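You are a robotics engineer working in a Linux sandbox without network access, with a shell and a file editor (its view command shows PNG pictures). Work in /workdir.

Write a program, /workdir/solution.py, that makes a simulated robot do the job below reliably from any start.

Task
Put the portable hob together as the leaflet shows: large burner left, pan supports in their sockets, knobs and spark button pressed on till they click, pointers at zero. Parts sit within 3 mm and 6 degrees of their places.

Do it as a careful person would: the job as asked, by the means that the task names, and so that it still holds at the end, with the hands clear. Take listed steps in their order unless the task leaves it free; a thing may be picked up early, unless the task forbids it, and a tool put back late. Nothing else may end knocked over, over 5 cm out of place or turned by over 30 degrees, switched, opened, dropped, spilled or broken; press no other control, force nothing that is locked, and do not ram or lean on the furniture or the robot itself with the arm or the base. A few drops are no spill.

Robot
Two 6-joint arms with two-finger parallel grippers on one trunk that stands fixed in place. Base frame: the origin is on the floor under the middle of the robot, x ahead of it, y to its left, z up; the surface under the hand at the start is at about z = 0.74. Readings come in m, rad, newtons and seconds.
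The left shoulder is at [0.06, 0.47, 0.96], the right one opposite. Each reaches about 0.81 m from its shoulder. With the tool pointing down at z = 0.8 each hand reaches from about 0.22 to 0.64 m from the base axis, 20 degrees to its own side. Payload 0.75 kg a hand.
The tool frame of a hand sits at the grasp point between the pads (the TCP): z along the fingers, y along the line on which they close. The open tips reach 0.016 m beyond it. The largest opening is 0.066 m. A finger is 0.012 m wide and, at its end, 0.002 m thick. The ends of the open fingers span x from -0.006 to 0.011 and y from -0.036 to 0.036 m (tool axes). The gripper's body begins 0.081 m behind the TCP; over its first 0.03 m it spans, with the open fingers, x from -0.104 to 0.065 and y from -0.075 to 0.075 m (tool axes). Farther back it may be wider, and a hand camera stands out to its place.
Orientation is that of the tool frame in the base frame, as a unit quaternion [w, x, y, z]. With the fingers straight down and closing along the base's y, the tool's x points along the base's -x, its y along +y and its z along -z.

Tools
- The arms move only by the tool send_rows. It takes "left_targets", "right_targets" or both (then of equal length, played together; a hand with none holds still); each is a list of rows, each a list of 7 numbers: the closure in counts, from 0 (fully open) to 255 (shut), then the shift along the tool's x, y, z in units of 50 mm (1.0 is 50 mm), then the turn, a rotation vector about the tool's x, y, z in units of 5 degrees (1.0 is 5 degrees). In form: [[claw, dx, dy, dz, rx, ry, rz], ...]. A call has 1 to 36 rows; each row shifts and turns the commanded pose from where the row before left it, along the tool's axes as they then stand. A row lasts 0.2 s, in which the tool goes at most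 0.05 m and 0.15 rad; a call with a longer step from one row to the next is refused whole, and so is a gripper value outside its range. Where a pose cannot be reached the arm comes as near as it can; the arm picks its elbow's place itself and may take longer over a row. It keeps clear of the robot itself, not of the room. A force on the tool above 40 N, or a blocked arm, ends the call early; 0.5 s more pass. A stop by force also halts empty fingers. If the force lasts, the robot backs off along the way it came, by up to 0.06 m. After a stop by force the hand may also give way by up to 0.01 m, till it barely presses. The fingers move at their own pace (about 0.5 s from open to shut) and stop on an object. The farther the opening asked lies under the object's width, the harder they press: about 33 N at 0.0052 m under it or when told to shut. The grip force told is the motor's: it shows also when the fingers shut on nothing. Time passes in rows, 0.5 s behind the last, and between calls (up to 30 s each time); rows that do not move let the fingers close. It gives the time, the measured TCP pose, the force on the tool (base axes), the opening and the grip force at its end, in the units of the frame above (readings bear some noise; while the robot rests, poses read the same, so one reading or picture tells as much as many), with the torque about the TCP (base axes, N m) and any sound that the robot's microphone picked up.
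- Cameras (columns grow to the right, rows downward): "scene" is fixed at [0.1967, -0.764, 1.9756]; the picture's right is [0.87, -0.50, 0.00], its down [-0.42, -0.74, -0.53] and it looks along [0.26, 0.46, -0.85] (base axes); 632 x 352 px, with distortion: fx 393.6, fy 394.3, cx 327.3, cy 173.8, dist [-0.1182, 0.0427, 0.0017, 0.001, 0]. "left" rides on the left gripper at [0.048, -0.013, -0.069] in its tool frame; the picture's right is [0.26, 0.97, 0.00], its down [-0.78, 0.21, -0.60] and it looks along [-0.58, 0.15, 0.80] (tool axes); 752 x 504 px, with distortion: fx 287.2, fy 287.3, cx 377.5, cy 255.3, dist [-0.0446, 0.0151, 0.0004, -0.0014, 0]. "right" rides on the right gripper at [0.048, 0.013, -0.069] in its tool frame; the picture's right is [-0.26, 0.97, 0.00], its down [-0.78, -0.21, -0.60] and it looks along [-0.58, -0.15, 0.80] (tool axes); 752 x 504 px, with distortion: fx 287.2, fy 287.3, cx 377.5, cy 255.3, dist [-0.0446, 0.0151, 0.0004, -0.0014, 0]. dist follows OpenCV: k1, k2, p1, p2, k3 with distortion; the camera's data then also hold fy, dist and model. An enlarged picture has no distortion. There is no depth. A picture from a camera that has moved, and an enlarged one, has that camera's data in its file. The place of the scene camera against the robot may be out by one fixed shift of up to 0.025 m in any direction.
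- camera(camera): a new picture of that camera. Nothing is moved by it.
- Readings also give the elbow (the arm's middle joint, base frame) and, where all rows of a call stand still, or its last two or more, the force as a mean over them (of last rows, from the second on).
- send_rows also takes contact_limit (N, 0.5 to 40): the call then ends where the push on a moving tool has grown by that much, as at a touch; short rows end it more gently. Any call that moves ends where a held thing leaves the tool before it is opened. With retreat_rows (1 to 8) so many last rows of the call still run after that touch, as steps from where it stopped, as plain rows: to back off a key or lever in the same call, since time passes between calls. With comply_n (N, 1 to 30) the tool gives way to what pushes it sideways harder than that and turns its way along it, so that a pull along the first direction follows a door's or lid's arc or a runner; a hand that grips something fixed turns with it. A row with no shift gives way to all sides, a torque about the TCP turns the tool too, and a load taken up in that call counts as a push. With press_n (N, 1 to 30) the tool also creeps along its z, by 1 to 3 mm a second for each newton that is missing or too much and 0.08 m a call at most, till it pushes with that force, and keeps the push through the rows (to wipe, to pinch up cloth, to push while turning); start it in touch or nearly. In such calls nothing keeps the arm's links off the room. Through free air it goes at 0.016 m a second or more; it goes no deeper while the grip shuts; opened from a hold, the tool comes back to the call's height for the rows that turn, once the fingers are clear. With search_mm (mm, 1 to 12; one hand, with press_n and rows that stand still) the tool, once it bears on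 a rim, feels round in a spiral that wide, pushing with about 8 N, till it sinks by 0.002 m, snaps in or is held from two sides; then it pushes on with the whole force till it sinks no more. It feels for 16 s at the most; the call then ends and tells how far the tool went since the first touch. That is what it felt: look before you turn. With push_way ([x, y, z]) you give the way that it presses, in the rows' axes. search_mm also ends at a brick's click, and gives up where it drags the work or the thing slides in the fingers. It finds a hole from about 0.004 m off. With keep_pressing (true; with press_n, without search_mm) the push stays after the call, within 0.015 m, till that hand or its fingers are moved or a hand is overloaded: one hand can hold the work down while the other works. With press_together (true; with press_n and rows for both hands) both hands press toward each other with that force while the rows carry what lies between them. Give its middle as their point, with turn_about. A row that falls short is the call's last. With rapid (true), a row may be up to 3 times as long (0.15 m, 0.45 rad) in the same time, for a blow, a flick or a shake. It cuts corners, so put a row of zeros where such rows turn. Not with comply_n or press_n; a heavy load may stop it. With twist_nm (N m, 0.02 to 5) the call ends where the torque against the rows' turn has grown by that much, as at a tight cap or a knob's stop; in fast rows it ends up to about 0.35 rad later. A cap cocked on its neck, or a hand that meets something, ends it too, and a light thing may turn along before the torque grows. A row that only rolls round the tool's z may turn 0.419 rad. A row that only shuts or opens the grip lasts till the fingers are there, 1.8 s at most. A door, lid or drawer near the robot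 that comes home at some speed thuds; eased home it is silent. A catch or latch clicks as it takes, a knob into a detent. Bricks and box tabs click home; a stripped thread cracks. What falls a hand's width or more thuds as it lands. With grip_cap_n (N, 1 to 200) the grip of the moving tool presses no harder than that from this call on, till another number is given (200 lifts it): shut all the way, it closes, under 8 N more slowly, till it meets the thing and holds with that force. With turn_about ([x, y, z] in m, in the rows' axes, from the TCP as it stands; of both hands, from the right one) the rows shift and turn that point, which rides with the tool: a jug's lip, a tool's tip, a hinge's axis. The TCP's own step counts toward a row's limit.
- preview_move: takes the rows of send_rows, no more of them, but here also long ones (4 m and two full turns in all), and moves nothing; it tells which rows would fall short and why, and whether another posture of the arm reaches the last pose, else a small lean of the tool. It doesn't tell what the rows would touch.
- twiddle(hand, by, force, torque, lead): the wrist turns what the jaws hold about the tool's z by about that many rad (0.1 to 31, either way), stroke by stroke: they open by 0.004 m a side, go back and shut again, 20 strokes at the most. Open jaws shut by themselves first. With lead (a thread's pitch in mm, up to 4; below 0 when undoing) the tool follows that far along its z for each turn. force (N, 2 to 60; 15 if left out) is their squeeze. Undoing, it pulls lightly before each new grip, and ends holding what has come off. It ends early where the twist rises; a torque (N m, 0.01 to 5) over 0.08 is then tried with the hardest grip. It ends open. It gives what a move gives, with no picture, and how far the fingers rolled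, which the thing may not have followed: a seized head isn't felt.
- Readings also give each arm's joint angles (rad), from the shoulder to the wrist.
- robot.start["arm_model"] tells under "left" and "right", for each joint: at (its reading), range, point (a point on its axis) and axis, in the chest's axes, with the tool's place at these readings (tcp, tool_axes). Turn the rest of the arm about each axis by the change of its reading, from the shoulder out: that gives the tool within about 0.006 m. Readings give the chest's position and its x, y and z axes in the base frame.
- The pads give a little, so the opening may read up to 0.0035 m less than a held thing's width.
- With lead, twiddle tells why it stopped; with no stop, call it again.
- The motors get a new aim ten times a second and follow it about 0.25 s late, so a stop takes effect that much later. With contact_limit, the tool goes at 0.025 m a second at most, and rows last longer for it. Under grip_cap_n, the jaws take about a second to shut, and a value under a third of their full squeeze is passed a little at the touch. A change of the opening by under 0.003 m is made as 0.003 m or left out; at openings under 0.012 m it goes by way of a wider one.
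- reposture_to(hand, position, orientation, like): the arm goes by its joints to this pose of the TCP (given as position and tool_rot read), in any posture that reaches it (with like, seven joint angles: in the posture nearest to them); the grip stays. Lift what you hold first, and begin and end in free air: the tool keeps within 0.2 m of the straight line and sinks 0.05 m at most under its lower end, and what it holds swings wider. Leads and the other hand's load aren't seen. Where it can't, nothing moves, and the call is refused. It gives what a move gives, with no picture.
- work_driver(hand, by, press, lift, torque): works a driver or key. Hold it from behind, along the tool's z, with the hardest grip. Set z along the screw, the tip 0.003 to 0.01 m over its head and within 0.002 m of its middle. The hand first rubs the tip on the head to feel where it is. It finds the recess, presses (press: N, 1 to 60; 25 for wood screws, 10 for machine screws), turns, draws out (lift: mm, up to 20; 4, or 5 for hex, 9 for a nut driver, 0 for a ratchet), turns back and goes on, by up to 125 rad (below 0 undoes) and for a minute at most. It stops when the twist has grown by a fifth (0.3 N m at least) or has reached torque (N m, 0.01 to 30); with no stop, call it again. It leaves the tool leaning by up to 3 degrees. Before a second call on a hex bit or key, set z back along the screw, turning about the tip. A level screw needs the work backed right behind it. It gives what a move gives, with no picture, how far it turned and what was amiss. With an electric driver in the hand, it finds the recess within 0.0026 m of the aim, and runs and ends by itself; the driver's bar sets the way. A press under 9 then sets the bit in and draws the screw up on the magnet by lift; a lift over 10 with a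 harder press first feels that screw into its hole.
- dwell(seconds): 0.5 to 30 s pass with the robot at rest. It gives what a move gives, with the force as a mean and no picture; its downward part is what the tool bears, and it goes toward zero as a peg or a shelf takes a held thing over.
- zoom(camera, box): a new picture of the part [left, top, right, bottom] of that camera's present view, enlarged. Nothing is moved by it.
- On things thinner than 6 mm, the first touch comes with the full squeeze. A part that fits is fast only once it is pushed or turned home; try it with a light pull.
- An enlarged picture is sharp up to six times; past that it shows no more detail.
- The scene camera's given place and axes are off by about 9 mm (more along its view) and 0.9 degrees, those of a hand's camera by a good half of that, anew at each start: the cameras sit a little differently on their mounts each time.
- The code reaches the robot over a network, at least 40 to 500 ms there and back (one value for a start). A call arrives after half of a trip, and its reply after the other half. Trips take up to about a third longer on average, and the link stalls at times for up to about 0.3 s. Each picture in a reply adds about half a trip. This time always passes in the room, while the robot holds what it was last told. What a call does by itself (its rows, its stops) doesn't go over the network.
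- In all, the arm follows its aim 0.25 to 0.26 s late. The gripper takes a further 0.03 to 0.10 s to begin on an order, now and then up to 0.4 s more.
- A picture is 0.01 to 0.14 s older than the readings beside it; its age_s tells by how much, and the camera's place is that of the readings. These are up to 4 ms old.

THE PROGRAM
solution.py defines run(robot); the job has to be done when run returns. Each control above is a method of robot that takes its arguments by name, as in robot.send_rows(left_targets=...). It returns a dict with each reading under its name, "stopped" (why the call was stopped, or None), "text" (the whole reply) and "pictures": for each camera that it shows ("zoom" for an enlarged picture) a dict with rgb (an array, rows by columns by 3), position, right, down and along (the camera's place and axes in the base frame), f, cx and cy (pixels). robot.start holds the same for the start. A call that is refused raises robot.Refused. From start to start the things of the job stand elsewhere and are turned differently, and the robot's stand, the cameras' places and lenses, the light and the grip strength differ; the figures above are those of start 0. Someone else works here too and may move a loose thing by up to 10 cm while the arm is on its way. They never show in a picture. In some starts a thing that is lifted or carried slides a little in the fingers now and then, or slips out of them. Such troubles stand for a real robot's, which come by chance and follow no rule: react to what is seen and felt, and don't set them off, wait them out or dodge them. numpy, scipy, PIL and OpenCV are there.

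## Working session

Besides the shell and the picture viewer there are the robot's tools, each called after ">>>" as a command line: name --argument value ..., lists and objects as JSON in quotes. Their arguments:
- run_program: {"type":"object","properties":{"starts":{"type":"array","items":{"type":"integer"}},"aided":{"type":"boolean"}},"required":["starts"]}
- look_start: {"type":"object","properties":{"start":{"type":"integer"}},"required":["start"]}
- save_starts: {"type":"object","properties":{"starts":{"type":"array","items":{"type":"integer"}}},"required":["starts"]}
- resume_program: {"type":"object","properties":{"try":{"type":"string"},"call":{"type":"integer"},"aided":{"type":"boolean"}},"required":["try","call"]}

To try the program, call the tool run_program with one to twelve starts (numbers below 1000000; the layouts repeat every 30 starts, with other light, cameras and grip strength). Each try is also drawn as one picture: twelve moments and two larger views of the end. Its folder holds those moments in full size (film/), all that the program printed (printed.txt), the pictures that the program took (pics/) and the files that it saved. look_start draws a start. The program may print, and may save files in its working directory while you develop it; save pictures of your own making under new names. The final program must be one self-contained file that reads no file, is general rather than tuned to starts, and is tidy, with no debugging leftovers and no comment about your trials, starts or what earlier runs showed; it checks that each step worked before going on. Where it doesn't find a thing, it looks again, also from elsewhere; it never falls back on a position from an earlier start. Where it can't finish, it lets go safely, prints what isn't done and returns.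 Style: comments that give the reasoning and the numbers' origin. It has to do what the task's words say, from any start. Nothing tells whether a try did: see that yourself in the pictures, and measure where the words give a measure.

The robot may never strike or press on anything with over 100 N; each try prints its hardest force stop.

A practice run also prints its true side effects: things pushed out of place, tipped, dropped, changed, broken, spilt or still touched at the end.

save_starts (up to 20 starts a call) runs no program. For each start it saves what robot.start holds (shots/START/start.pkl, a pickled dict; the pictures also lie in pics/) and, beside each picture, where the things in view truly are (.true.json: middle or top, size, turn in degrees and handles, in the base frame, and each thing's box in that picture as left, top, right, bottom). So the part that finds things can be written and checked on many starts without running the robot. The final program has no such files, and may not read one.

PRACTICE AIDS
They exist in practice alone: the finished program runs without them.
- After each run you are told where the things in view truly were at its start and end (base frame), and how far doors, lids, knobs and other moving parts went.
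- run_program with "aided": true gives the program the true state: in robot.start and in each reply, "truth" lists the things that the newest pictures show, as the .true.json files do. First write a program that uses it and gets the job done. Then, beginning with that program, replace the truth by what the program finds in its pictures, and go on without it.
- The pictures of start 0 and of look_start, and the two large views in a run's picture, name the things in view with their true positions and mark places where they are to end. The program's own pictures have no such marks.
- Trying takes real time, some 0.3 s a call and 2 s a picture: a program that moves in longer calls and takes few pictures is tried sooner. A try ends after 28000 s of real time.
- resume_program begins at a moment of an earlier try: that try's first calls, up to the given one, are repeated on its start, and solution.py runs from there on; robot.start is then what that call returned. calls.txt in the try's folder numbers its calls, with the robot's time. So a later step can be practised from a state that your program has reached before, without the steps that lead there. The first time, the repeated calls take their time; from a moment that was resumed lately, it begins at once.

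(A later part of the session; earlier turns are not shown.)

```bash
cd /workdir && cat src/a_geom.py src/b_view.py
```

```text
import copy
from functools import partial

import cv2
import numpy as np
from scipy import ndimage
from scipy.optimize import least_squares
from scipy.spatial.transform import Rotation

DEG = np.pi / 180
UP = np.array([0.0, 0.0, 1.0])
FULL_OPENING = 66.0


# ---------------------------------------------------------------- geometry
# Lengths are in mm, angles in rad, poses are 4 x 4 matrices (or stacks of them).

def shift(x, y=None, z=None):
    """A translation, given as one vector or as three numbers."""
    v = np.asarray(x, float) if y is None else np.stack(np.broadcast_arrays(x, y, z), -1)
    T = np.tile(np.eye(4), v.shape[:-1] + (1, 1))
    T[..., :3, 3] = v
    return T


def turn(axis, angle):
    """A rotation about the coordinate axis 0, 1 or 2."""
    i, j = (axis + 1) % 3, (axis + 2) % 3
    T = np.tile(np.eye(4), np.shape(angle) + (1, 1))
    T[..., i, i] = T[..., j, j] = np.cos(angle)
    T[..., j, i] = np.sin(angle)
    T[..., i, j] = -np.sin(angle)
    return T


def pose_of(x):
    """The pose with rotation vector x[:3] and translation x[3:]."""
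    T = shift(x[..., 3:])
    T[..., :3, :3] = Rotation.from_rotvec(x[..., :3]).as_matrix()
    return T


def vector_of(T):
    """The inverse of pose_of."""
    return np.concatenate([Rotation.from_matrix(T[..., :3, :3]).as_rotvec(), T[..., :3, 3]], -1)


def inv(T):
    return np.linalg.inv(T)


def apply(T, X):
    return X @ np.swapaxes(T[..., :3, :3], -1, -2) + (T[..., None, :3, 3] if T.ndim > 2 else T[:3, 3])


def norm(v):
    return np.linalg.norm(v, axis=-1)


def unit(v):
    return v / np.maximum(norm(v), 1e-9)[..., None]


def wrap(angle, period=2 * np.pi):
    return (angle + period / 2) % period - period / 2


def yaw_of(T):
    return np.arctan2(T[..., 1, 0], T[..., 0, 0])


def tilt_of(T):
    return np.arccos(np.clip(T[..., 2, 2], -1, 1))


def upright(T):
    """The same place and heading, without tilt."""
    return shift(T[..., :3, 3]) @ turn(2, yaw_of(T))


def settled(T):
    """A part's pose without its tilt, if that is no more than pictures feign (6 degrees)."""
    return upright(T) if tilt_of(T) < 0.1 else T


def leaning(azimuth, lean, roll=0.0):
    """Fingers down, leaning toward the azimuth. Roll 0 puts the camera on the side the hand comes from."""
    return turn(2, azimuth) @ turn(1, np.pi - lean) @ turn(2, roll)


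def grid(*axes):
    return np.stack(np.meshgrid(*axes, indexing='ij'), -1).reshape(-1, len(axes))


def ring_points(radius, z, count):
    a = np.arange(count) * 2 * np.pi / count
    return np.c_[radius * np.cos(a), radius * np.sin(a), np.full(count, z)]


# ---------------------------------------------------------------- outlines and pictures
# An outline is an array with one row per edge point: place (3), tangent (3), contrast (1).
# Contrast +1: as the camera sees it, the picture is darker to the left of the tangent (inside a
# loop that runs anticlockwise); -1: lighter there; 0: either.

def circle(radius, z, contrast=0, count=48, centre=(0, 0)):
    X = ring_points(radius, z, count)
    return np.c_[X + [*centre, 0], np.cross(UP, X) / radius, np.full(count, contrast)]


def line(a, b, contrast=0, count=4, inset=0.2):
    a, b = np.array(a, float), np.array(b, float)
    s = np.linspace(inset, 1 - inset, count)[:, None]
    return np.c_[a + s * (b - a), np.tile(unit(b - a), (count, 1)), np.full(count, contrast)]


def polygon(corners, z, contrast, count=4):
    ends = [[x, y, z] for x, y in corners]
    return np.vstack([line(a, b, contrast, count) for a, b in zip(ends, ends[1:] + ends[:1])])


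def facing(rim, eye, taper=0.0):
    """Which points of a level circle on a cylinder or a cone are on the side that faces the eye."""
    return np.sum((np.cross(rim[:, 3:6], UP) + taper * UP) * (eye - rim[:, :3]), axis=1) > 0


def drum(radius, bottom, top, eye, contrast=0, count=48, centre=(0, 0)):
    """The silhouette of an upright cylinder: the near half of its foot, the far half of its top."""
    rim = circle(radius, top, contrast, count, centre)
    rim[facing(rim, eye), 2] = bottom
    return rim


def turned(profile, eye):
    """The silhouette, from any side, of a convex body with that profile of (radius, z) from the bottom up."""
    rims = [circle(radius, z) for radius, z in profile]
    steps = np.diff(profile, axis=0)
    tapers = np.r_[-1e3, -steps[:, 0] / steps[:, 1], 1e3]           # the flat ends count as steep cones
    edges = [rim[facing(rim, eye, below) != facing(rim, eye, above)] for rim, below, above in zip(rims, tapers, tapers[1:])]
    for low, high, taper in zip(rims, rims[1:], tapers[1:]):
        front = facing(low, eye, taper)
        edges += [line(low[k, :3], high[k, :3], 0, 5, 0.1) for k in np.flatnonzero(front != np.roll(front, 1))]
    return np.vstack(edges)


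def moved(T, outline):
    return np.c_[apply(T, outline[:, :3]), outline[:, 3:6] @ T[:3, :3].T, outline[:, 6]]


def prism(radius, bottom, top):
    """A cylinder as a convex solid: rows (n, d) with n . x <= d inside."""
    sides = np.c_[ring_points(1, 0, 16), np.full(16, radius)]
    return np.vstack([sides, [0, 0, 1, top], [0, 0, -1, -bottom]])


def box(low, high):
    """A box between two corners as a convex solid."""
    return np.c_[np.vstack([np.eye(3), -np.eye(3)]), np.r_[high, np.negative(low)]]


def hidden_by(solid, eye, X):
    """Which points the convex solid hides from the eye."""
    rate = (X - eye) @ solid[:, :3].T
    meet = (solid[:, 3] - solid[:, :3] @ eye) / np.where(np.abs(rate) < 1e-9, 1e-9, rate)
    enter = np.where(rate <= -1e-9, meet, 0).max(-1)
    leave = np.where(rate > -1e-9, meet, 1).min(-1)
    return np.maximum(enter, 0) < np.minimum(leave, 1)


def slope_of(rgb, blur):
    """The gradient of the colour that changes most, scaled to length 1 at clear edges and 0 in the grain."""
    smooth = cv2.GaussianBlur(rgb, (0, 0), blur)
    g = np.stack([cv2.Sobel(smooth, cv2.CV_32F, 1, 0), cv2.Sobel(smooth, cv2.CV_32F, 0, 1)], -1)
    best = np.argmax(np.sum(g * g, axis=-1), axis=-1)
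    step = np.take_along_axis(g, best[..., None, None], axis=2)[:, :, 0] * (blur * 2.5 / 8)    # in grey levels
    return np.float32(step / (norm(step) + 15)[..., None])


class View:
    """An undistorted picture, the pose of its camera and the things that block its sight."""

    def __init__(self, picture, camera, blinds=()):
        self.rgb = picture['rgb'].astype(np.float32)
        self.f = picture['f']
        self.centre = np.array([picture['cx'], picture['cy']]) - 0.5   # pixel 0 has its middle at 0.5
        self.camera, self.eye = camera, camera[:3, 3]
        self.blinds = list(blinds)                                     # pairs of a pose and hides(eye, points)
        self.slopes = {}

    def behind(self, blinds):
        """The same view with more things in the way."""
        view = copy.copy(self)
        view.blinds = self.blinds + blinds
        return view

    def project(self, X):
        c = (X - self.eye) @ self.camera[:3, :3]
        return c[..., :2] / np.maximum(c[..., 2:], 1e-3) * self.f + self.centre

    def rays(self, pixels):
        return np.c_[(pixels - self.centre) / self.f, np.ones(len(pixels))] @ self.camera[:3, :3].T

    def on_level(self, pixels, z):
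        rays = self.rays(pixels)
        return self.eye + rays * ((z - self.eye[2]) / np.minimum(rays[:, 2:], -1e-3))

    def scale(self, X):
        """Pixels per mm at a place."""
        return self.f / max((X - self.eye) @ self.camera[:3, 2], 1.0)

    def sees(self, X):
        u = self.project(X)
        seen = np.all((u > 3) & (u < np.array(self.rgb.shape[1::-1]) - 4), axis=-1)
        for T, hides in self.blinds:
            back = inv(T)
            seen &= ~hides(apply(back, self.eye), apply(back, X))
        return seen

    def sample(self, pixels, image=None):
        image = self.rgb if image is None else image
        flat = np.clip(pixels, -9, 9999).reshape(-1, pixels.shape[-2], 2).astype(np.float32)
        found = cv2.remap(image, flat, None, cv2.INTER_LINEAR, borderMode=cv2.BORDER_REPLICATE)
        return found.reshape(pixels.shape[:-1] + image.shape[2:])

    def colours(self, X):
        """The colours at those of the points that are in sight."""
        X = X[self.sees(X)]
        return self.sample(self.project(X)) if len(X) else np.zeros((0, 3))

    def normals(self, outline):
        """Where an outline lies in the picture, and the direction to the right of each tangent."""
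        u = self.project(outline[:, :3])
        t = unit(self.project(outline[:, :3] + 0.01 * outline[:, 3:6]) - u)
        return u, np.c_[-t[:, 1], t[:, 0]]

    def reduced(self, factor):
        """The same view, blurred and shrunk by a factor below 1."""
        if factor >= 1:
            return self
        rgb = cv2.GaussianBlur(self.rgb, (0, 0), 1 / factor)
        rgb = cv2.warpAffine(rgb, np.diag([factor, factor, 0])[:2], tuple(int(n * factor) for n in rgb.shape[1::-1]))
        cx, cy = self.centre * factor + 0.5
        return View({'rgb': rgb, 'f': self.f * factor, 'cx': cx, 'cy': cy}, self.camera, self.blinds)

    def slope(self, blur):
        blur = max(round(blur * 2) / 2, 1.0)
        if blur not in self.slopes:
            self.slopes[blur] = slope_of(self.rgb, blur)
        return self.slopes[blur]

    def match(self, outline, motions, blur):
        """How well the outline lies on edges of the picture (0 to 1) after each of the motions."""
        _, normal = self.normals(outline)
        g = self.sample(self.project(apply(motions, outline[:, :3])), self.slope(blur))
        along = np.sum(g * normal, axis=-1)
        across = np.abs(g[..., 0] * normal[:, 1] - g[..., 1] * normal[:, 0])
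        return np.mean(np.where(outline[:, 6] == 0, np.abs(along), along * outline[:, 6]) - across, axis=1)

    def edges(self, outline, reach):
        """The strongest edge within reach (pixels) across each point: pixel, normal, and whether it is clear."""
        u, normal = self.normals(outline)
        steps = np.arange(-np.ceil(reach) - 3, np.ceil(reach) + 3.1, 0.5)
        along = np.c_[normal[:, 1], -normal[:, 0]]
        path = u[:, None] + normal[:, None] * steps[:, None]
        profile = sum(self.sample(path + k * along[:, None]) for k in (-1, 0, 1)) / 3
        g = ndimage.gaussian_filter1d(profile, 1.8, axis=1, order=1, mode='nearest') * 2
        contrast = outline[:, 6:]
        g = np.where(contrast == 0, np.sqrt(np.mean(g * g, axis=2)), g.mean(axis=2) * contrast)
        peak = (g[:, 6:-6] >= g[:, 5:-7]) & (g[:, 6:-6] >= g[:, 7:-5])
        k = 6 + np.argmax(g[:, 6:-6] * peak / (1 + (steps[6:-6] / reach) ** 2), axis=1)
        before, top, after = (g[np.arange(len(u)), k + d] for d in (-1, 0, 1))
        offset = steps[k] + 0.25 * (before - after) / np.minimum(before - 2 * top + after, -1e-6)
        clear = (top > 1.5) & (top >= before) & (top >= after)
        return u + normal * offset[:, None], normal, clear


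class Fit:
    """The pose of a model that lays its outline on the edges of a picture.

    model(eye) gives the outline in the model's frame. The start pose is trusted as far as sigma says
    (three turns and three shifts in the axes of the frame `about`, by default the model's own), and
    up to twice as far is searched. `support` is the share of the outline in sight that lies on edges.
    """

    EDGE_NOISE = 0.6   # pixels; neighbouring points share their errors, so more than their scatter

    def __init__(self, view, model, start, sigma, about=None, search=True):
        self.view, self.model = view, model
        self.frame = first = start if about is None else about
        self.in_frame = inv(first) @ start
        self.support, self.count, self.information = 0.0, 0, np.zeros((6, 6))
        if search:
            self._search(2 * np.array(sigma, float))
        for reach in (5, 3, 2, 2):
            self._refine(first, np.array(sigma, float), reach)

    @property
    def pose(self):
        return self.frame @ self.in_frame

    def outline(self):
        outline = moved(self.pose, self.model(apply(inv(self.pose), self.view.eye)))
        return outline[self.view.sees(outline[:, :3])]

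    def _rates(self, own, normal):
        """How far points of the frame move across their edges, in pixels, with each turn and shift."""
        to_camera = inv(self.view.camera) @ self.frame
        c = apply(to_camera, own)
        push = np.c_[normal, -np.sum(normal * c[:, :2], axis=1) / c[:, 2]] * (self.view.f / c[:, 2:]) @ to_camera[:3, :3]
        return np.c_[np.cross(own, push), push]

    def _search(self, span):
        """Coarse to fine: each round tries a grid of up to 2500 poses, evenly spaced in the picture."""
        for _ in range(6):
            outline = self.outline()
            outline = outline[::1 + len(outline) // 160]
            if len(outline) < 12:
                return
            rates = self._rates(apply(inv(self.frame), outline[:, :3]), self.view.normals(outline)[1])
            pixels = span * np.sqrt(np.mean(rates ** 2, axis=0))
            step = 1.5
            while np.prod(2 * np.round(pixels / step) + 1) > 2500:
                step *= 1.1
            counts = np.round(pixels / step).astype(int)
            frames = self.frame @ pose_of(grid(*[np.arange(-n, n + 1) * s / max(n, 1) for s, n in zip(span, counts)]))
            self.frame = frames[np.argmax(self.view.match(outline, frames @ inv(self.frame), 0.7 * step))]
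            if step < 2:
                return
            span = span * np.minimum(1, 1.2 * step / np.maximum(pixels, 1e-9))

    def _refine(self, first, sigma, reach):
        view, outline = self.view, self.outline()
        if len(outline) < 12:
            self.support, self.count = 0.0, 0
            return
        pixel, normal, clear = view.edges(outline, reach)
        own = apply(inv(self.frame), outline[:, :3])
        for _ in range(3):
            miss = np.sum((view.project(apply(self.frame, own)) - pixel) * normal, axis=1)
            J = self._rates(own, normal)
            weight = clear / (1 + (miss / (0.4 * reach)) ** 2) ** 2 / self.EDGE_NOISE ** 2
            self.information = J.T @ (J * weight[:, None])
            gradient = J.T @ (weight * miss) + vector_of(inv(first) @ self.frame) / sigma ** 2
            self.frame = self.frame @ pose_of(-np.linalg.solve(self.information + np.diag(sigma ** -2), gradient))
        self.count = int(np.sum(clear & (np.abs(miss) < 1.0)))
        self.support = self.count / len(outline)
```

```bash
cd /workdir && cat src/c_parts.py
```

```text
# ---------------------------------------------------------------- the parts
# A part's frame lies in the middle of its underside, with z up.

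def brightness(colours):
    return float(np.median(colours.max(axis=1))) if len(colours) else np.nan


def tint(colours):
    """The median colour over its strongest channel."""
    colour = np.median(colours, axis=0) + 4 if len(colours) else np.full(3, np.nan)
    return colour / colour.max()


def bar_outline(middle, tangent, width, height, eye):
    """Both silhouette edges of a dark level bar of rectangular section."""
    side = np.cross(tangent, UP)
    right = np.cross(tangent, eye - middle)
    corner = side * np.sign(np.sum(right * side, axis=1))[:, None] * width / 2 + UP * np.sign(right[:, 2:]) * height / 2
    return np.vstack([np.c_[middle + s * corner, tangent, np.full(len(middle), s)] for s in (1, -1)])


class Kind:
    """A sort of part. The defaults are those of a round one that is pinched across its diameter."""

    symmetry = 0          # 0: round; n: the same after 1/n of a turn
    sharpest = 3.0        # pixels per mm beyond which detail only disturbs the outline
    on_top = True         # whether it still lies open when all is done
    clicks = False        # whether it is pressed home
    entry = 5.0           # how far above its seat it meets what guides it
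    sway = 0.2            # how far it may turn in the fingers, as far as a picture can tell
    flattest = 0.5        # its outline holds for lines of sight whose cosine with its axis is above this

    def __init__(self, radius, height, grip_height):
        self.radius, self.height, self.grip_height = radius, height, grip_height
        self.key = radius, height                 # the circle (radius, z) by which it is first spotted
        self.width = 2 * radius                   # between the fingers when it is held
        self.opening = min(self.width + 14, FULL_OPENING)
        self.columns = np.array([[0, 0, radius, height]])

    def hides(self, eye, X):
        return hidden_by(prism(self.radius + 1, 0, self.height + 0.5), eye, X)

    def fills(self, opening):
        """Whether shut fingers at that opening hold it; their pads give by up to 3.5 mm."""
        return max(self.width - 4, 0.6) < opening < self.width + 2

    def grips(self):
        """Grip poses and their costs: a leaning hand reaches farther, and with its camera on top it sees best."""
        lean, roll = grid(np.arange(10, 49, 3) * DEG, [0, np.pi]).T
        poses = shift(0, 0, self.grip_height) @ leaning(0, lean, roll)
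        return poses, np.where(roll > 0, np.abs(lean - 0.4), 1 + 8 * lean)

    def way_out(self, grip):
        """The line on which the open fingers come and go, as a step that rises by 1 mm."""
        way = UP - grip[2, 1] * grip[:3, 1]      # as steep as can be without closing in on the part
        return way / way[2]

    def hull(self):
        return np.vstack([ring_points(self.radius, self.height / 2, 12), ring_points(self.radius / 2, 0, 6)])


class Liner(Kind):
    entry, on_top = 16.0, False

    def __init__(self):
        super().__init__(57.5, 14.0, 7.5)
        self.key, self.width, self.opening = (56.6, 14.0), 2.0, 10.0
        self.columns = np.vstack([[0, 0, 47, 2], np.insert(ring_points(52, 14, 36), 2, 6.0, axis=1)])     # floor and wall

    def outline(self, eye):
        floor, skirt, bore = circle(44.7, 2, 0, 64), circle(57.5, 12.3, 0, 80), circle(19.6, 0, 0, 40)
        rise = (eye[2] - 2) / np.maximum(np.sum(np.cross(floor[:, 3:6], UP) * (eye - floor[:, :3]), axis=1), 1e-3)
        edges = [circle(57.5, 14, 0, 80), floor[rise > 1.2], circle(19.6, 2, 0, 40)]
        if norm(eye) < 200:        # from near by the sheet's thickness shows, and one edge could pass for the next
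            edges += [circle(55.7, 14, 0, 80), skirt[facing(skirt, eye)], bore[~facing(bore, eye)]]
        return np.vstack(edges)

    def hides(self, eye, X):
        on_floor = eye + (X - eye) * np.minimum((eye[2] - 2) / (eye[2] - X[:, 2:]), 1)
        return super().hides(eye, X) & (norm(on_floor[:, :2]) > 19) & (X[:, 2] < norm(X[:, :2]).clip(47) - 43)

    def plausible(self, view, T):
        return tint(view.colours(apply(T, ring_points(33, 2, 24)))).min() > 0.7

    def grips(self):
        """Too wide for the hand, it is taken by its wall, which slopes at 47 degrees, 8 mm down from the rim."""
        return shift(-51.1, 0, self.grip_height) @ leaning(0, 43.3 * DEG, np.array([1, -1]) * np.pi / 2), np.zeros(2)

    def way_out(self, grip):
        return grip[:3, 2] / grip[2, 2]          # along the wall

    def hull(self):
        return np.vstack([ring_points(57.5, 12, 24), ring_points(45, 0, 24), ring_points(25, 0, 8)])


class Head(Kind):
    """A stem, a cone and a hollow face. If it falls, it is apt to lie on its side."""

    entry, on_top, flattest = 16.0, False, -0.5

    def __init__(self, radius):
        super().__init__(radius, 33.0, 20.0)

    def shows_face(self, eye):
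        return unit(eye - self.height * UP)[2] > 0.55

    def outline(self, eye):
        rim = np.vstack([circle(self.radius, 33, 0, 64), circle(self.radius - 3, 33, 0, 48)])
        if self.shows_face(eye):
            return np.vstack([rim, circle(7.9, 26.4, 1, 32)])
        body, stem = turned([(17, 15.2), (self.radius, 24), (self.radius, 33)], eye), turned([(9.8, 0.5), (9.8, 15)], eye)
        return np.vstack([body[~hidden_by(prism(9.8, 0, 15), eye, body[:, :3])],
                          stem[~hidden_by(prism(self.radius - 3, 15.2, 33), eye, stem[:, :3])], rim[::2] if eye[2] > 60 else rim[:0]])

    def plausible(self, view, T):
        """Grey, with a dark hole in its face."""
        floor, hole = (view.colours(apply(T, ring_points(r, 27, 12))) for r in (12, 3))
        holed = brightness(hole) < 0.75 * brightness(floor)
        return tint(floor).min() > 0.7 and (holed or not self.shows_face(apply(inv(T), view.eye)))


class Ring(Kind):
    on_top = False
    sharpest = 1.3        # blurs away the teeth, which are 1.7 mm deep
    sway = 0.004          # the teeth and the bore's wall mimic a tilt

    def __init__(self, radius, bore):
        super().__init__(radius, 16.0, 9.0)
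        self.bore, self.key = bore, (radius - 0.8, 16.0)

    def outline(self, eye):
        foot = circle(self.bore + 1, 0, 0, 48)
        foot = foot[norm(foot[:, :2] + (eye[:2] - foot[:, :2]) * 16 / eye[2]) < self.bore - 0.5]       # seen through the bore
        return np.vstack([drum(self.radius - 0.7, 5, 15.5, eye, 0, 72), circle(self.bore + 0.7, 15.5, 0, 48), foot])

    def plausible(self, view, T):
        red, green, blue = tint(view.colours(apply(T, ring_points((self.radius + self.bore) / 2, 16, 24))))
        return red > 0.95 and green > 0.5 and blue < 0.85 * green


class Cap(Kind):
    sway = 0.004          # a disc's silhouette hardly shows a tilt

    def __init__(self, radius):
        super().__init__(radius, 13.0, 7.5)
        self.key = radius, 9.5

    def outline(self, eye):
        return drum(self.radius, 5.3, 10.8, eye, 0, 96)

    def plausible(self, view, T):
        """Dark, grey and smooth: other round things have edges inside."""
        X = apply(T, np.vstack([ring_points(self.radius * k, 12, 16) for k in (0.15, 0.3, 0.45, 0.6, 0.75)]))
        top, round_it = view.colours(X), view.colours(apply(T, ring_points(self.radius + 10, 0, 24)))
        if not (tint(top).min() > 0.7 and brightness(top) < 0.85 * brightness(round_it)):
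            return False
        return np.mean(norm(view.sample(view.project(X[view.sees(X)]), view.slope(1)))) < 0.43


class Support(Kind):
    """Four legs on a circle of 68 mm, a hoop round them, and a prong inward from the top of each."""

    symmetry, entry = 4, 6.5

    def __init__(self):
        super().__init__(71.0, 61.0, 52.0)
        self.key, self.width, self.opening = (68.0, 22.5), 4.7, 18.0
        prongs = np.vstack([ring_points(r, 61, 4) for r in np.linspace(39, 68, 5)])
        self.columns = np.insert(np.vstack([prongs, ring_points(68, 26, 48)]), 2, 4.0, axis=1)

    def hides(self, eye, X):
        under, over = (norm((X + (eye - X) * (z - X[:, 2:]) / (eye[2] - X[:, 2:]))[:, :2]) for z in (19, 26))
        hoop = (np.minimum(under, over) < 72) & (np.maximum(under, over) > 64) & (X[:, 2] < 19)
        prong, leg = box([35, -3.3, 53], [72, 3.3, 62]), box([64, -3.8, 0], [72, 3.8, 53])
        quarters = turn(2, np.arange(4) * np.pi / 2)
        return np.any([hoop] + [hidden_by(bar, apply(T, eye), apply(T, X)) for T in quarters for bar in (prong, leg)], axis=0)

    def outline(self, eye):
        hoop = circle(67.9, 22.5, 0, 72)
        hoop = hoop[np.abs(hoop[:, :2]).min(axis=1) > 8]
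        bars = [bar_outline(hoop[:, :3], hoop[:, 3:6], 6, 6, eye)]
        for out in ring_points(1, 0, 4):
            prong = line(36 * out + 57.5 * UP, 65 * out + 57.5 * UP, 0, 8, 0.1)
            bars.append(bar_outline(prong[:, :3], prong[:, 3:6], 4.7, 7, eye))
            leg = np.vstack([line(68 * out + a * UP, 68 * out + b * UP, 0, 5, 0.1) for a, b in ((1, 18), (28, 53))])
            right = 2.9 * unit(np.cross(UP, eye - 68 * out))
            if eye[2] < 5 * norm((eye - 68 * out)[:2]):
                bars += [leg + [*(s * right), 0, 0, 0, s] for s in (1, -1)]
        return np.vstack(bars)

    def plausible(self, view, T):
        hoop, inside = (brightness(view.colours(apply(T, ring_points(r, 22.5, 36)))) for r in (68, 57))
        return hoop < 0.85 * inside

    def grips(self):
        """By a prong, near its inner end, where the weight has the least lever."""
        lean, roll = grid(np.arange(0, 31, 5) * DEG, [0, np.pi]).T
        return shift(-44, 0, self.grip_height) @ leaning(0, lean, roll), 2 * np.abs(lean - 0.45) + 0.5 * (roll == 0)

    def hull(self):
        return np.vstack([ring_points(68, 0, 4), ring_points(70, 19.5, 24), ring_points(36, 54, 4)])


class Knob(Kind):
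    """A round foot with a bar on top; the white pointer lies along x."""

    symmetry, clicks, entry, sway = 1, True, 12.0, 0.03

    def __init__(self):
        super().__init__(18.0, 27.4, 17.5)
        self.key, self.width, self.opening = (17.0, 6.5), 11.0, 25.0

    def outline(self, eye):
        foot, shoulder = circle(17.9, 0, 1, 72), circle(16.2, 12.7, 1, 72)
        foot = np.where(facing(foot, eye, 0.13)[:, None], foot, shoulder)
        bar = box([-17, -6.5, 13], [17, 6.5, 28])
        pointer = polygon([(2, -1.63), (13.7, -1.63), (13.7, 1.63), (2, 1.63)], 27.4, -1, 6)
        return np.vstack([foot[~hidden_by(bar, eye, foot[:, :3])], pointer])

    def plausible(self, view, T):
        foot, round_it = (brightness(view.colours(apply(T, ring_points(r, z, 16)))) for r, z in ((11, 14.7), (28, 0)))
        pointer = view.colours(apply(T, ring_points(9, 27.4, 36)))
        return foot < 0.55 * round_it and pointer.max(initial=0) > 2.5 * foot

    def grips(self):
        """By the bar, which squares it to the hand, with the fingertips just over the foot."""
        lean, roll = grid(np.arange(-30, 31, 5) * DEG, [0, np.pi]).T
        return shift(0, 0, self.grip_height + 5 * np.abs(np.sin(lean))) @ leaning(0, lean, roll), 2 * np.abs(lean)


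class Button(Kind):
    clicks, entry, sway = True, 12.0, 0.004

    def __init__(self):
        super().__init__(9.0, 18.0, 9.0)
        self.key = 9.0, 10.0

    def outline(self, eye):
        return np.vstack([drum(9, 0, 16.2, eye, 0, 48), circle(7.05, 18.2, 0, 24)])

    def plausible(self, view, T):
        """Red, where glare does not whiten it."""
        colours = view.colours(apply(T, np.vstack([ring_points(r, 12, 12) for r in (2, 4, 6, 8)]))) + 4
        return np.sum(colours[:, 1:].max(axis=1) < 0.55 * colours[:, 0]) > 14

    def grips(self):
        lean, roll = grid(np.arange(0, 41, 5) * DEG, [0, np.pi]).T
        return shift(0, 0, self.grip_height) @ leaning(0, lean, roll), lean + 0.5 * (roll == 0)


def locate(view, kind, start, aside, depth=3.0, tilt=0.008):
    """Fit a part that stands about upright; aside, depth and tilt say how well its pose is known."""
    view = view.reduced(kind.sharpest / view.scale(start[:3, 3]))
    return Fit(view, kind.outline, start, [tilt, tilt, 0.05 if kind.symmetry else 1e-4, aside, aside, depth])


def locate_held(view, kind, start, grip, carried):
    """Fit a part in the fingers, where it may have settled a little if it was carried since the last picture.

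    Glare and the hob's edges can fake a larger turn or slide, so that counts only if it fits clearly better.
    """
    view = view.reduced(kind.sharpest / view.scale(start[:3, 3]))

    def fit(turns, shifts, search=True):
        return Fit(view, kind.outline, start, [*np.minimum(turns, kind.sway), *shifts], grip, search)

    best = fit([0.02, 0.01, 0.03], [1, 0.7, 1]) if carried else fit([0.002] * 3, [0.3] * 3, search=False)
    turned = fit([0.05, 0.1, 0.04], [1.5, 1, 1.5])
    best = turned if turned.support > max(best.support + 0.08, 0.6) else best
    if best.support < (0.55 if carried else 0.3):
        slid = fit([0.07, 0.2, 0.04], [4, 1, 4])
        best = slid if slid.support > max(best.support + 0.2, 0.65) else best
    return best


def headings(view, kind, T):
    """The pose turned so that a knob's pointer or a support's prongs lie on those in the picture."""
    if not kind.symmetry:
        return T
    mark = np.array([[6, 0, 27.4], [9, 0, 27.4], [12, 0, 27.4]] if kind.symmetry == 1 else
                    np.vstack([ring_points(r, 60, 4) for r in range(40, 68, 4)]), float)
    turned = T @ turn(2, np.arange(0, 2 * np.pi / kind.symmetry, 1.5 * DEG))
    light = view.sample(view.project(apply(turned, mark))).max(axis=-1).mean(axis=-1)
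    light = ndimage.gaussian_filter1d(light, 2, mode='wrap')
    return turned[np.argmax(light) if kind.symmetry == 1 else np.argmin(light)]


def circles(view, kind, level, slack):
    """The places at a level round which edges run like a part's key circle, give or take slack mm; the clearest first."""
    radius, height = kind.key
    cell, half = 1.5, 280                # the picture is laid flat on the circle's level, 840 mm square
    steps = cell * np.arange(-half, half)
    plane = grid(view.eye[0] + steps, view.eye[1] + steps, [level + height])
    pixels = view.project(plane).reshape(2 * half, 2 * half, 2)
    inside = np.all((pixels > 0) & (pixels < view.rgb.shape[1::-1]), axis=-1)
    gy, gx = np.moveaxis(slope_of(view.sample(pixels), 1.5) * inside[..., None], -1, 0)
    doubled = (gx + 1j * gy) ** 2 / (np.hypot(gx, gy) + 1e-6)     # doubling the angle drops the edge's sign
    count = int((radius + 2 * slack) / cell) + 2
    reach = np.arange(-count, count + 1) * cell
    offset = reach[:, None] + 1j * reach
    bands = (radius - 3.5, radius + 3.5) if kind.symmetry == 4 else (radius,)
    kernel = sum(np.exp(-((np.abs(offset) - band) / slack) ** 2) for band in bands)
    kernel = kernel / kernel.sum() * np.exp(2j * np.angle(offset))
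    score = sum(cv2.filter2D(np.float32(part(doubled)), -1, np.float32(part(kernel))) for part in (np.real, np.imag))
    peaks = np.flatnonzero((score > 0.33 / slack) & (score == ndimage.maximum_filter(score, int(radius / cell) | 1)))
    middles = plane[peaks[np.argsort(-score.ravel()[peaks])]]
    return middles[unit(view.eye - middles)[:, 2] > 0.68] - height * UP        # flatter views deceive


def confirm(view, kind, start, aside, depth=3.0, tilt=0.008):
    """The fit of a part near that pose, if the colours are right and a good part of its outline shows; else None."""
    if not kind.plausible(view, start):
        return None
    fit = locate(view, kind, headings(view, kind, start), aside, depth, tilt)
    fit = locate(view, kind, headings(view, kind, fit.pose), 1.5, depth, tilt) if kind.symmetry else fit
    whole = len(kind.outline(apply(inv(fit.pose), view.eye)))
    return fit if fit.support > 0.55 and fit.count > 0.45 * whole and kind.plausible(view, fit.pose) else None


def clearest_first(fits):
    return sorted(filter(None, fits), key=lambda fit: -fit.support)


def spot(view, kind, level):
    """The poses of all parts of a kind that stand upright at that level, the clearest first."""
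    fits = clearest_first(confirm(view, kind, shift(place), 2.5) for place in circles(view, kind, level, 1.5)[:12])
    # The level is surer than a distance told from the size: slide each along the line of sight onto it.
    height = kind.key[1]
    return [shift(view.on_level(view.project(apply(fit.pose, height * UP[None])), level + height)[0] - height * UP)
            @ turn(2, yaw_of(fit.pose)) for fit in fits if fit.support > 0.65 and abs(fit.pose[2, 3] - level) < 10]


def spot_aslant(view, kind, near, within):
    """Poses that a part may have near a place, if it leans by up to 80 degrees and lies up to 30 mm higher or lower."""
    radius, height = kind.key
    places = circles(view, kind, near[2], max(0.12 * radius, 1.5))
    leans = grid(np.arange(-5, 6), np.arange(-5, 6), [0], [0], [0], [0]) * 15 * DEG
    leans, fits = pose_of(leans[norm(leans) < 1.4]), []
    coarse = view.reduced(min(kind.sharpest, max(25 / radius, 0.6)) / view.scale(near))
    for middle in places[norm(places - near) < within][:4] + height * UP:
        ray, steps = unit(middle - view.eye), np.linspace(-0.24, 0.24, 7) * min(radius, 40)
        shifts = shift((grid(steps, steps, [0])[:, None] + np.arange(-30, 31, 15)[:, None] * ray).reshape(-1, 3))
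        starts, scores = [], []
        for T in shift(middle) @ leans[leans[:, :3, 2] @ ray < -0.5] @ shift(-height * UP):
            outline = moved(T, kind.outline(apply(inv(T), view.eye)))
            match = coarse.match(outline[::1 + len(outline) // 80], shifts, 1)
            starts.append(shifts[np.argmax(match)] @ T)
            scores.append(match.max())
        starts = np.array(starts)[np.argsort(scores)[::-1]]
        for _ in range(3):      # a circle looks the same when it leans the other way from the line of sight
            fits.append(confirm(view, kind, starts[0], 1.5, 8, 0.1))
            starts = starts[tilt_of(inv(starts[0]) @ starts) > 20 * DEG]
    return [fit.pose for fit in clearest_first(fits)]


def agreed(views, kind, guesses):
    """Of several guesses at a part's pose, the one that pictures from different sides bear out best; or None."""
    def trial(pose):
        fits = [locate(view, kind, pose, 2, 2, 0.03) for view in views if unit(view.eye - pose[:3, 3]) @ pose[:3, 2] > 0.5]
        fits = [fit for fit in fits if fit.support > 0.55 and fit.count > 30 and kind.plausible(fit.view, fit.pose)]
        if len(fits) < 3:
            return 0.0, None
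        mean = pose @ pose_of(np.mean([vector_of(inv(pose) @ fit.pose) for fit in fits], axis=0))
        return sum(fit.support for fit in fits), settled(mean)

    return max(map(trial, guesses), key=lambda result: result[0])[1]
```

```bash
cd /workdir && cat src/g_job.py
```

```text
# ---------------------------------------------------------------- the job

def offset(seat, pose, kind):
    """How far a pose is from a seat: sideways and upward in mm, and turned in rad."""
    miss = inv(seat) @ pose
    return norm(miss[:2, 3]), miss[2, 3], wrap(yaw_of(miss), 2 * np.pi / kind.symmetry) if kind.symmetry else 0.0


class Job:
    def __init__(self, robot):
        self.room = Room()
        self.arms = [Arm(robot, 'right'), Arm(robot, 'left')]
        self.out = list(self.arms)          # the arms that are not parked
        self.arm = self.arms[0]             # the one that moved last
        self.load = None                    # the part that it holds
        self.picked_at = None               # its joint angles where it took that part
        self.hob_here = None                # the hob as seen since it last travelled

    # -- getting about

    def travel(self, arm, goal):
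        """Move an arm, after parking the other: they share the room over the hob."""
        for other in [other for other in self.out if other is not arm]:
            self.park(other)
        self.out, self.arm, self.hob_here = [arm], arm, None
        arm.follow(self.room.path(arm, goal, self.load), pace=42, gain=0.5)

    def park(self, arm):
        home = shift(330, 0.9 * arm.shoulder[1], TABLE + 290) @ leaning(0, 0.1)
        arm.follow(self.room.path(arm, arm.solve(home)[0]), pace=42)
        self.out.remove(arm)

    def nearest(self, place):
        return min(self.arms, key=lambda arm: norm(place - arm.shoulder))

    def go_over(self, arm, place, views=(), axis=UP):
        """Go where the camera looks down on a place, about along an axis but unlike those views. Returns whether it can."""
        q, rays = self.room.vantages(arm, place, [250])
        if len(q):
            way = norm(q - arm.q)
            likeness = sum(np.exp(-(norm(rays - unit(place - view.eye)) / 0.5) ** 2) for view in views)
            arm.claw = 0.0
            self.travel(arm, q[np.argmax(-5 * rays @ axis - 2 * likeness - 0.3 * way - 9 * (way < 0.5))])
        return len(q) > 0

    # -- seeing

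    def calibrate(self, arm):
        """Find the hob, and learn from it how far the arm and its camera are from what they read."""
        room, known = self.room, self.room.hob is not None
        for place in ([room.hob[:3, 3]] if known else []) + list(grid([500, 400], [-60, 100, -220], [HOB_TOP])):
            fit = self.go_over(arm, place) and find_hob(arm.look())
            if fit:
                break
        else:
            raise Setback('the hob is not to be seen')
        room.hob = room.hob if known else on_table(fit.pose)
        tried = [arm.q]
        for _ in range(16):
            if fit:
                arm.note_hob(fit)
                room.hob = arm.calibrate(room.hob, 0.01 if known else 50)
            if len(arm.sightings) >= 6 and arm.knows_fingertips:
                return
            # Each next view is from the posture least like those before, which tells the errors apart.
            q, _ = room.vantages(arm, apply(room.hob, np.array([-50, 0, 0])), [180, 260], 45)
            novelty = np.min([norm((q - seen) * [3, 3, 3, 1, 2, 1]) for seen in tried], axis=0)
            self.travel(arm, q[np.argmax(novelty - 0.35 * norm(q - arm.q))])
            tried.append(arm.q)
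            fit = find_hob(arm.look())
            if fit and not arm.knows_fingertips:
                arm.find_fingertips()
        raise Setback('the %s arm could not be calibrated' % arm.side)

    def see_hob(self, view, place):
        """The hob as this picture shows it round a place on it, which cancels the error left in this posture.

        The wider the search, the more of the hob's outline it takes to be believed.
        """
        room = self.room
        view = view.behind(room.blinds())
        for start, sigma, support, count in ((self.hob_here, [0.003, 0.003, 0.003, 0.8, 0.8, 0.8], 0.6, 15),
                                             (room.hob, [0.006, 0.006, 0.006, 3, 3, 1.5], 0.6, 15),
                                             (room.hob, [0.006, 0.006, 0.05, 20, 20, 1.5], 0.7, 60)):
            fit = start is not None and Fit(view, hob_outline, start, sigma, start @ place)
            if fit and fit.support > support and fit.count > count:
                self.hob_here = fit.pose
                if fit.count > 60 and norm(((fit.pose - room.hob) @ place)[:2, 3]) > 3.5:      # more than the arm errs
                    room.move_hob(on_table(fit.pose))
                break
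        self.hob_here = room.hob if self.hob_here is None else self.hob_here
        return self.hob_here

    def see_held(self, goal):
        """Measure the held part and the hob in one picture. Returns the goal in the base frame, and whether the part was made out."""
        arm, part, hob = self.arm, self.load, self.room.hob
        if not part.kind.fills(arm.opening):
            raise Setback('it has slipped out of the fingers')
        part.pose = arm.grip @ arm.held
        view = arm.look(np.vstack([apply(part.pose, part.kind.hull()), apply(hob @ goal, ring_points(80, 0, 12))]))
        fit = locate_held(view.behind([(hob, hob_hides)]), part.kind, part.pose, arm.grip, self.hob_here is None)
        made_out = fit.support > 0.3 and fit.count > 15
        if made_out:
            part.pose, arm.held = fit.pose, inv(arm.grip) @ fit.pose
        return self.see_hob(view, goal) @ goal, made_out

    def is_seated(self, part):
        """Whether a part that stands free is in its seat, well within the task's 3 mm and 6 degrees.

        Glare or hidden edges can spoil one picture, so it takes three, from different sides, to say no.
        """
        room, kind, views = self.room, part.kind, []
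        if offset(room.hob @ part.seat, part.pose, kind)[0] > 15 or tilt_of(part.pose) > 0.2:
            return False
        for again in (False, True, True):
            if again:
                self.go_over(self.arm, part.pose[:3, 3], views[1:])
            view = self.arm.look(apply(part.pose, ring_points(85, 0, 12)))
            seat = self.see_hob(view, part.seat) @ part.seat
            views.append(room.before(view, part))
            start = seat @ turn(2, yaw_of(inv(seat) @ part.pose))
            snug, free = locate(views[-1], kind, start, 1.2, 0.3, 0.003), locate(views[-1], kind, start, 4, 3, 0.03)
            aside, _, turned = offset(seat, snug.pose, kind)
            fits = snug.support > max(0.55, free.support - 0.25) and snug.count > 20
            if fits and aside < 2.7 and abs(turned) < 5 * DEG and (part.clicked or not kind.clicks):
                part.pose = room.hob @ part.seat @ inv(seat) @ snug.pose
                return True
        part.pose = snug.pose
        if not fits and not self.survey(part, snug.pose):
            raise Setback('it is not where it was put')
        return False

    def take_stock(self, view):
        """Give each part that is missing a place, if the picture shows one of its kind that is not accounted for.

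        Caps are plain discs, which many things resemble. They come last, when the others block the sight.
        """
        room = self.room
        for kind in sorted(dict.fromkeys(part.kind for part in room.parts), key=lambda kind: isinstance(kind, Cap)):
            missing = [part for part in room.parts if part.kind is kind and part.pose is None]
            for level in sorted({BOARD - 2, HOB_TOP} | {HOB_TOP + p.seat[2, 3] for p in missing if p.seat[2, 3] > 10}) if missing else ():
                for pose in spot(room.before(view), kind, level):
                    place = apply(inv(room.hob), pose[:3, 3])
                    rivals = [other for other in room.others(None) if other.kind is kind or not other.fitted]
                    taken = any(norm((other.pose - pose)[:2, 3]) < 20 for other in rivals)
                    if missing and not taken and over_hob(place) == (level > BOARD) and place[0] < LEAFLET_X + 40:
                        missing.pop(0).pose = pose

    def scan(self, near=None):
        """Pictures of the table, each with the place it aims at: first near a place, or else beside the hob."""
        room, eyes = self.room, []
        cells = grid(np.arange(-220, 141, 30), np.arange(-540, 541, 30), [0.0])
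        beside = ~over_hob(cells)
        cells = apply(room.hob, cells + np.outer(beside, (BOARD - HOB_TOP) * UP))
        apart = norm(cells[:, None] - cells)
        if near is None:
            hope = np.where(beside & (apart[~beside].min(axis=0) < 290) & (np.abs(cells[:, 1] - room.hob[1, 3]) > 200), 1, 0.05)
        else:
            hope = 0.01 + np.exp(-(norm((cells - near)[:, :2]) / 110) ** 2)
        for _ in range(24):
            at_work = np.array([self.nearest(cell) in self.out for cell in cells])
            best = np.argmax((apart < 100) @ hope * (1 + 2 * at_work))
            arm = self.nearest(cells[best])
            q, _ = room.vantages(arm, cells[best], [260, 320])
            hope[apart[best] < 50] *= 0.5
            if len(q):
                cameras = arm.camera_at(q)
                seen = in_sight(cameras, cells)
                stale = sum(norm(cameras[:, :3, 3] - eye) < 80 for eye in eyes)     # it would show the same again
                choice = np.argmax(seen @ hope * (1 - 0.04 * norm(q - arm.q)) / (1 + stale))
                hope[seen[choice]] *= 0.15
                eyes.append(cameras[choice, :3, 3])
                arm.claw = 0.0
                self.travel(arm, q[choice])
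                yield arm.look(), cells[best]

    def search(self, wanted, near=None):
        """Look over the table till those parts are found standing upright."""
        for view, _ in self.scan(near) if wanted else ():
            self.take_stock(view)
            if all(part.pose is not None for part in wanted):
                break

    def survey(self, part, guess):
        """Look at where a part seems to lie from three to five sides, to learn how it leans. Returns whether it is there."""
        kind, views, guesses = part.kind, [], [guess]
        middle = apply(guess, kind.key[1] * UP)
        part.pose = guess                   # the hand keeps clear of it
        while len(views) < 5 and self.go_over(self.nearest(middle), middle, views, guesses[0][:3, 2]):
            views.append(self.room.before(self.arm.look(middle + ring_points(kind.radius + 45, 0, 12)), part))
            guesses = spot_aslant(views[-1], kind, middle - kind.key[1] * UP, 30)[:3] + guesses
            if len(views) >= 3:
                pose = agreed(views, kind, guesses)
                if pose is not None:
                    part.pose = pose
                    return True
                if len(guesses) == 1:
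                    break
        part.lose()
        return False

    def find(self, part):
        """Look for a part that is lost. If it has fallen, it may lean on anything."""
        room, kind, near, tried = self.room, part.kind, part.lost_at, []
        for view, place in self.scan(near):
            self.take_stock(view)
            guesses = [] if part.pose is None else [part.pose]
            for level in sorted((BOARD + 12, HOB_TOP + 25), key=lambda level: abs(level - place[2])):
                guesses += spot_aslant(room.before(view, part), kind, np.r_[place[:2], level], 160)[:2]
            # The other part of its sort, seen nearer or farther, would pass for it.
            known = [other.pose for other in room.others(part) if type(other.kind) is type(kind)]
            for guess in guesses:
                sights = unit(apply(np.array([guess] + known + tried), kind.key[1] * UP[None])[:, 0] - view.eye)
                if np.all(norm(sights[1:] - sights[0]) > 0.04):
                    tried.append(guess)
                    if self.survey(part, guess):
                        return
            part.pose, part.lost_at = None, near
        raise Setback('it is not to be found')

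    def look_round(self, part):
        """Find the loose neighbours of a part anew: someone may have moved one into the way."""
        place = part.pose[:3, 3]
        near = [other for other in self.room.others(part) if not other.fitted and norm(other.pose[:3, 3] - place) < 250]
        for other in near:
            other.lose()
        self.search(near, place)

    # -- handling

    def route(self, part):
        """The next move for a part: the arm, the goal in the hob's frame, and the grip there and at the part.

        If no arm can take it straight to its seat, it is first put down where one can.
        """
        room, kind = self.room, part.kind

        def best(source, goal):
            return min(((*room.plan(arm, part, source, room.hob @ goal), arm, goal) for arm in self.arms), key=lambda way: way[0])

        ways = [best(part.pose, part.seat)]
        if ways[0][0] > 7:
            for stop in room.stops(part):
                cost, *way = best(part.pose, stop)
                if np.isfinite(cost):
                    ways.append((cost + best(room.hob @ stop, part.seat)[0], *way))
        cost, *way = min(ways, key=lambda way: way[0])
        if not np.isfinite(cost):
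            part.lose()             # it may have been seen amiss
            raise Setback('no arm can take it to its seat')
        return way

    def pick(self, arm, part, hold):
        """Come down on a part in steps, measuring it on the way, and lift it out of what it stands in."""
        kind, planned = part.kind, part.pose[:3, 3]
        tilt = 0.008 if tilt_of(part.pose) < 0.1 else min(kind.sway, 0.03)

        def grip(gap):
            """The grip pose, drawn back till the fingertips are that far over the part."""
            T = settled(part.pose) @ hold
            return T if gap is None else shift(kind.way_out(T) * (gap + kind.height - kind.grip_height)) @ T

        arm.claw = claw_for(kind.opening)
        for gap, aside, depth in ((28, 8, 3), (10, 2, 2)):
            self.travel(arm, arm.reach(grip(gap)))
            view = arm.look(apply(part.pose, ring_points(kind.radius + 2 * aside + 12, kind.height / 2, 12)))
            fit = locate(self.room.before(view, part), kind, settled(part.pose), aside, depth, tilt)
            if fit.support < 0.42 or fit.count < 15:          # an outline laid on the wrong place finds 0.3 at most
                part.lose()
                raise Setback('it is not where it was expected')
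            part.pose = fit.pose
            if norm(part.pose[:3, 3] - planned) > 12:
                raise Setback('it has moved')
        for gap, within in ((6, [4, 1.8, 7]), (None, [2.5, 1.8, 2.2])):
            if not arm.close_in(grip(gap), kind.way_out(grip(gap)), within):
                arm.follow([arm.reach(grip(40))], pace=12, gain=0)
                self.look_round(part)
                raise Setback('the fingers do not get to it')
        held = inv(arm.grip) @ part.pose
        arm.held = shift(0, -apply(held, hold[:3, 3])[1], 0) @ held          # the fingers centre it as they close
        self.load, self.picked_at, arm.sounds = part, arm.q, ''
        arm.set_opening(0)
        if not kind.fills(arm.opening):
            raise Setback('the fingers did not close on it')
        self.lift(kind.entry + 12)

    def lift(self, height):
        self.arm.follow([self.arm.aim(self.arm.grip[:3, 3] + height * UP)], pace=7, gain=0.3)

    def place(self, goal):
        """Lower the held part into its goal and see that it is in.

        It comes down in steps, so that the shoulder's friction always pulls the same way. The first
        step into the guide is 8 mm, which bears on a rim with 10 N if the part has missed. Bearing
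        down makes the soft arm creep outward, so it aims 0.7 mm short, from where a chamfer leads in.
        """
        arm, part, kind = self.arm, self.load, self.load.kind
        home = -kind.entry - 2

        def over(gap):
            short = 0.7 * unit((arm.shoulder - seat[:3, 3]) * [1, 1, 0])
            return arm.reach(shift(short + (kind.entry + gap) * UP) @ seat @ inv(arm.held), arm.held[:3, 3])

        seat = self.room.hob @ goal
        for _ in range(6):
            self.travel(arm, over(26))
            for gap in (15, 7, None):
                seat, made_out = self.see_held(goal)
                if gap:
                    arm.follow([over(gap)])
            if not made_out:
                raise Setback('it has shifted too far in the fingers')
            depth = max(home, -8)
            arm.follow([over(2), over(depth)], pace=4, gain=0)
            for patience in (2, 1, 0):
                seat, made_out = self.see_held(goal)
                aside, above, _ = offset(seat, part.pose, kind)
                down = made_out and above < (2.5 if depth > home else max(2.5, kind.entry / 2))
                if 'snap' in arm.sounds or down and aside < (1.8 if patience else 2.5):
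                    return
                if not (patience and made_out and aside < 3 and (down or above < kind.entry - 2.5)):
                    break
                depth = home
                arm.follow([over(home)], pace=4, gain=np.array([0.6, 0.6, 0]))
            self.lift(kind.entry + 16 - above)
        raise Setback('it does not go in')

    def press(self):
        """Bear down harder and harder till the part snaps onto its spindle; push fits take up to 30 N."""
        arm, start = self.arm, self.arm.q
        for force in (9, 16, 24, 31):
            if 'snap' in arm.sounds or arm.push(start, force):
                break
        arm.follow([arm.q], gain=0)

    def release(self):
        """Open the fingers and draw them back clear of the part."""
        arm, kind = self.arm, self.load.kind
        self.load.clicked = 'snap' in arm.sounds
        self.load = arm.held = None
        arm.set_opening(kind.opening)
        rise = kind.height - kind.grip_height + 24
        arm.follow([arm.aim(arm.grip[:3, 3] + kind.way_out(arm.grip) * rise)], pace=8, gain=0.3)

    def move(self, part):
        """One leg of a part's way to its seat."""
        start, end, arm, goal = self.route(part)
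        self.pick(arm, part, start)
        self.place(goal @ end @ inv(start))
        if part.kind.clicks and goal is part.seat:
            self.press()
        self.release()

    def recover(self):
        """After a setback, free the hand. What it still holds goes back to where it came from, unless it has clicked on."""
        arm, part = self.arm, self.load
        if part is None:
            return
        clicked = 'snap' in arm.sounds
        if part.kind.fills(arm.opening) and not clicked:
            self.lift(part.kind.entry + 12)
            self.travel(arm, arm.raised(self.picked_at, part.kind.entry + 12))
            arm.follow([self.picked_at], pace=5)
        part.pose = arm.grip @ arm.held
        if not clicked:
            part.lose()
        self.release()

    # -- the whole

    def install(self, part):
        """Bring a part into its seat, starting afresh after each setback."""
        part.fitted = False
        for _ in range(14):
            try:
                self.recover()
                if part.pose is None:
                    self.find(part)
                part.fitted = self.is_seated(part)
                if part.fitted:
                    return
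                self.move(part)
            except Setback as setback:
                print('%s: %s' % (part.name, setback))
        raise Setback('the %s could not be fitted' % part.name)

    def prepare(self):
        for arm in self.arms:
            arm.restart()
        for arm in self.arms:
            self.calibrate(arm)
        self.search(self.room.parts)

    def review(self):
        """Later steps may have knocked what was fitted before: see to all that lies open on top once more."""
        for side in (LEFT, RIGHT):
            on_top = [part for part in self.room.parts if part.kind.on_top and (part.seat[1, 3] >= 0) == (side > 0)]
            for part in on_top:
                place = part.pose[:3, 3]
                self.go_over(self.nearest(place), place)
                self.install(part)

    def finish(self):
        """Let go, and take the hands clear."""
        self.recover()
        for arm in list(self.out):
            arm.claw = 0.0
            self.park(arm)


def run(robot):
    job = Job(robot)
    try:
        job.prepare()
        for part in job.room.parts:
            job.install(part)
        job.review()
    except (Setback, robot.Refused) as trouble:
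        print('Giving up: %s' % trouble)
    for _ in range(3):
        try:
            job.finish()
            break
        except (Setback, robot.Refused) as trouble:
            print('Taking the hands clear: %s' % trouble)
    missing = [part.name for part in job.room.parts if not part.fitted]
    print('Not fitted: ' + ', '.join(missing) if missing else 'The hob is put together.')
```

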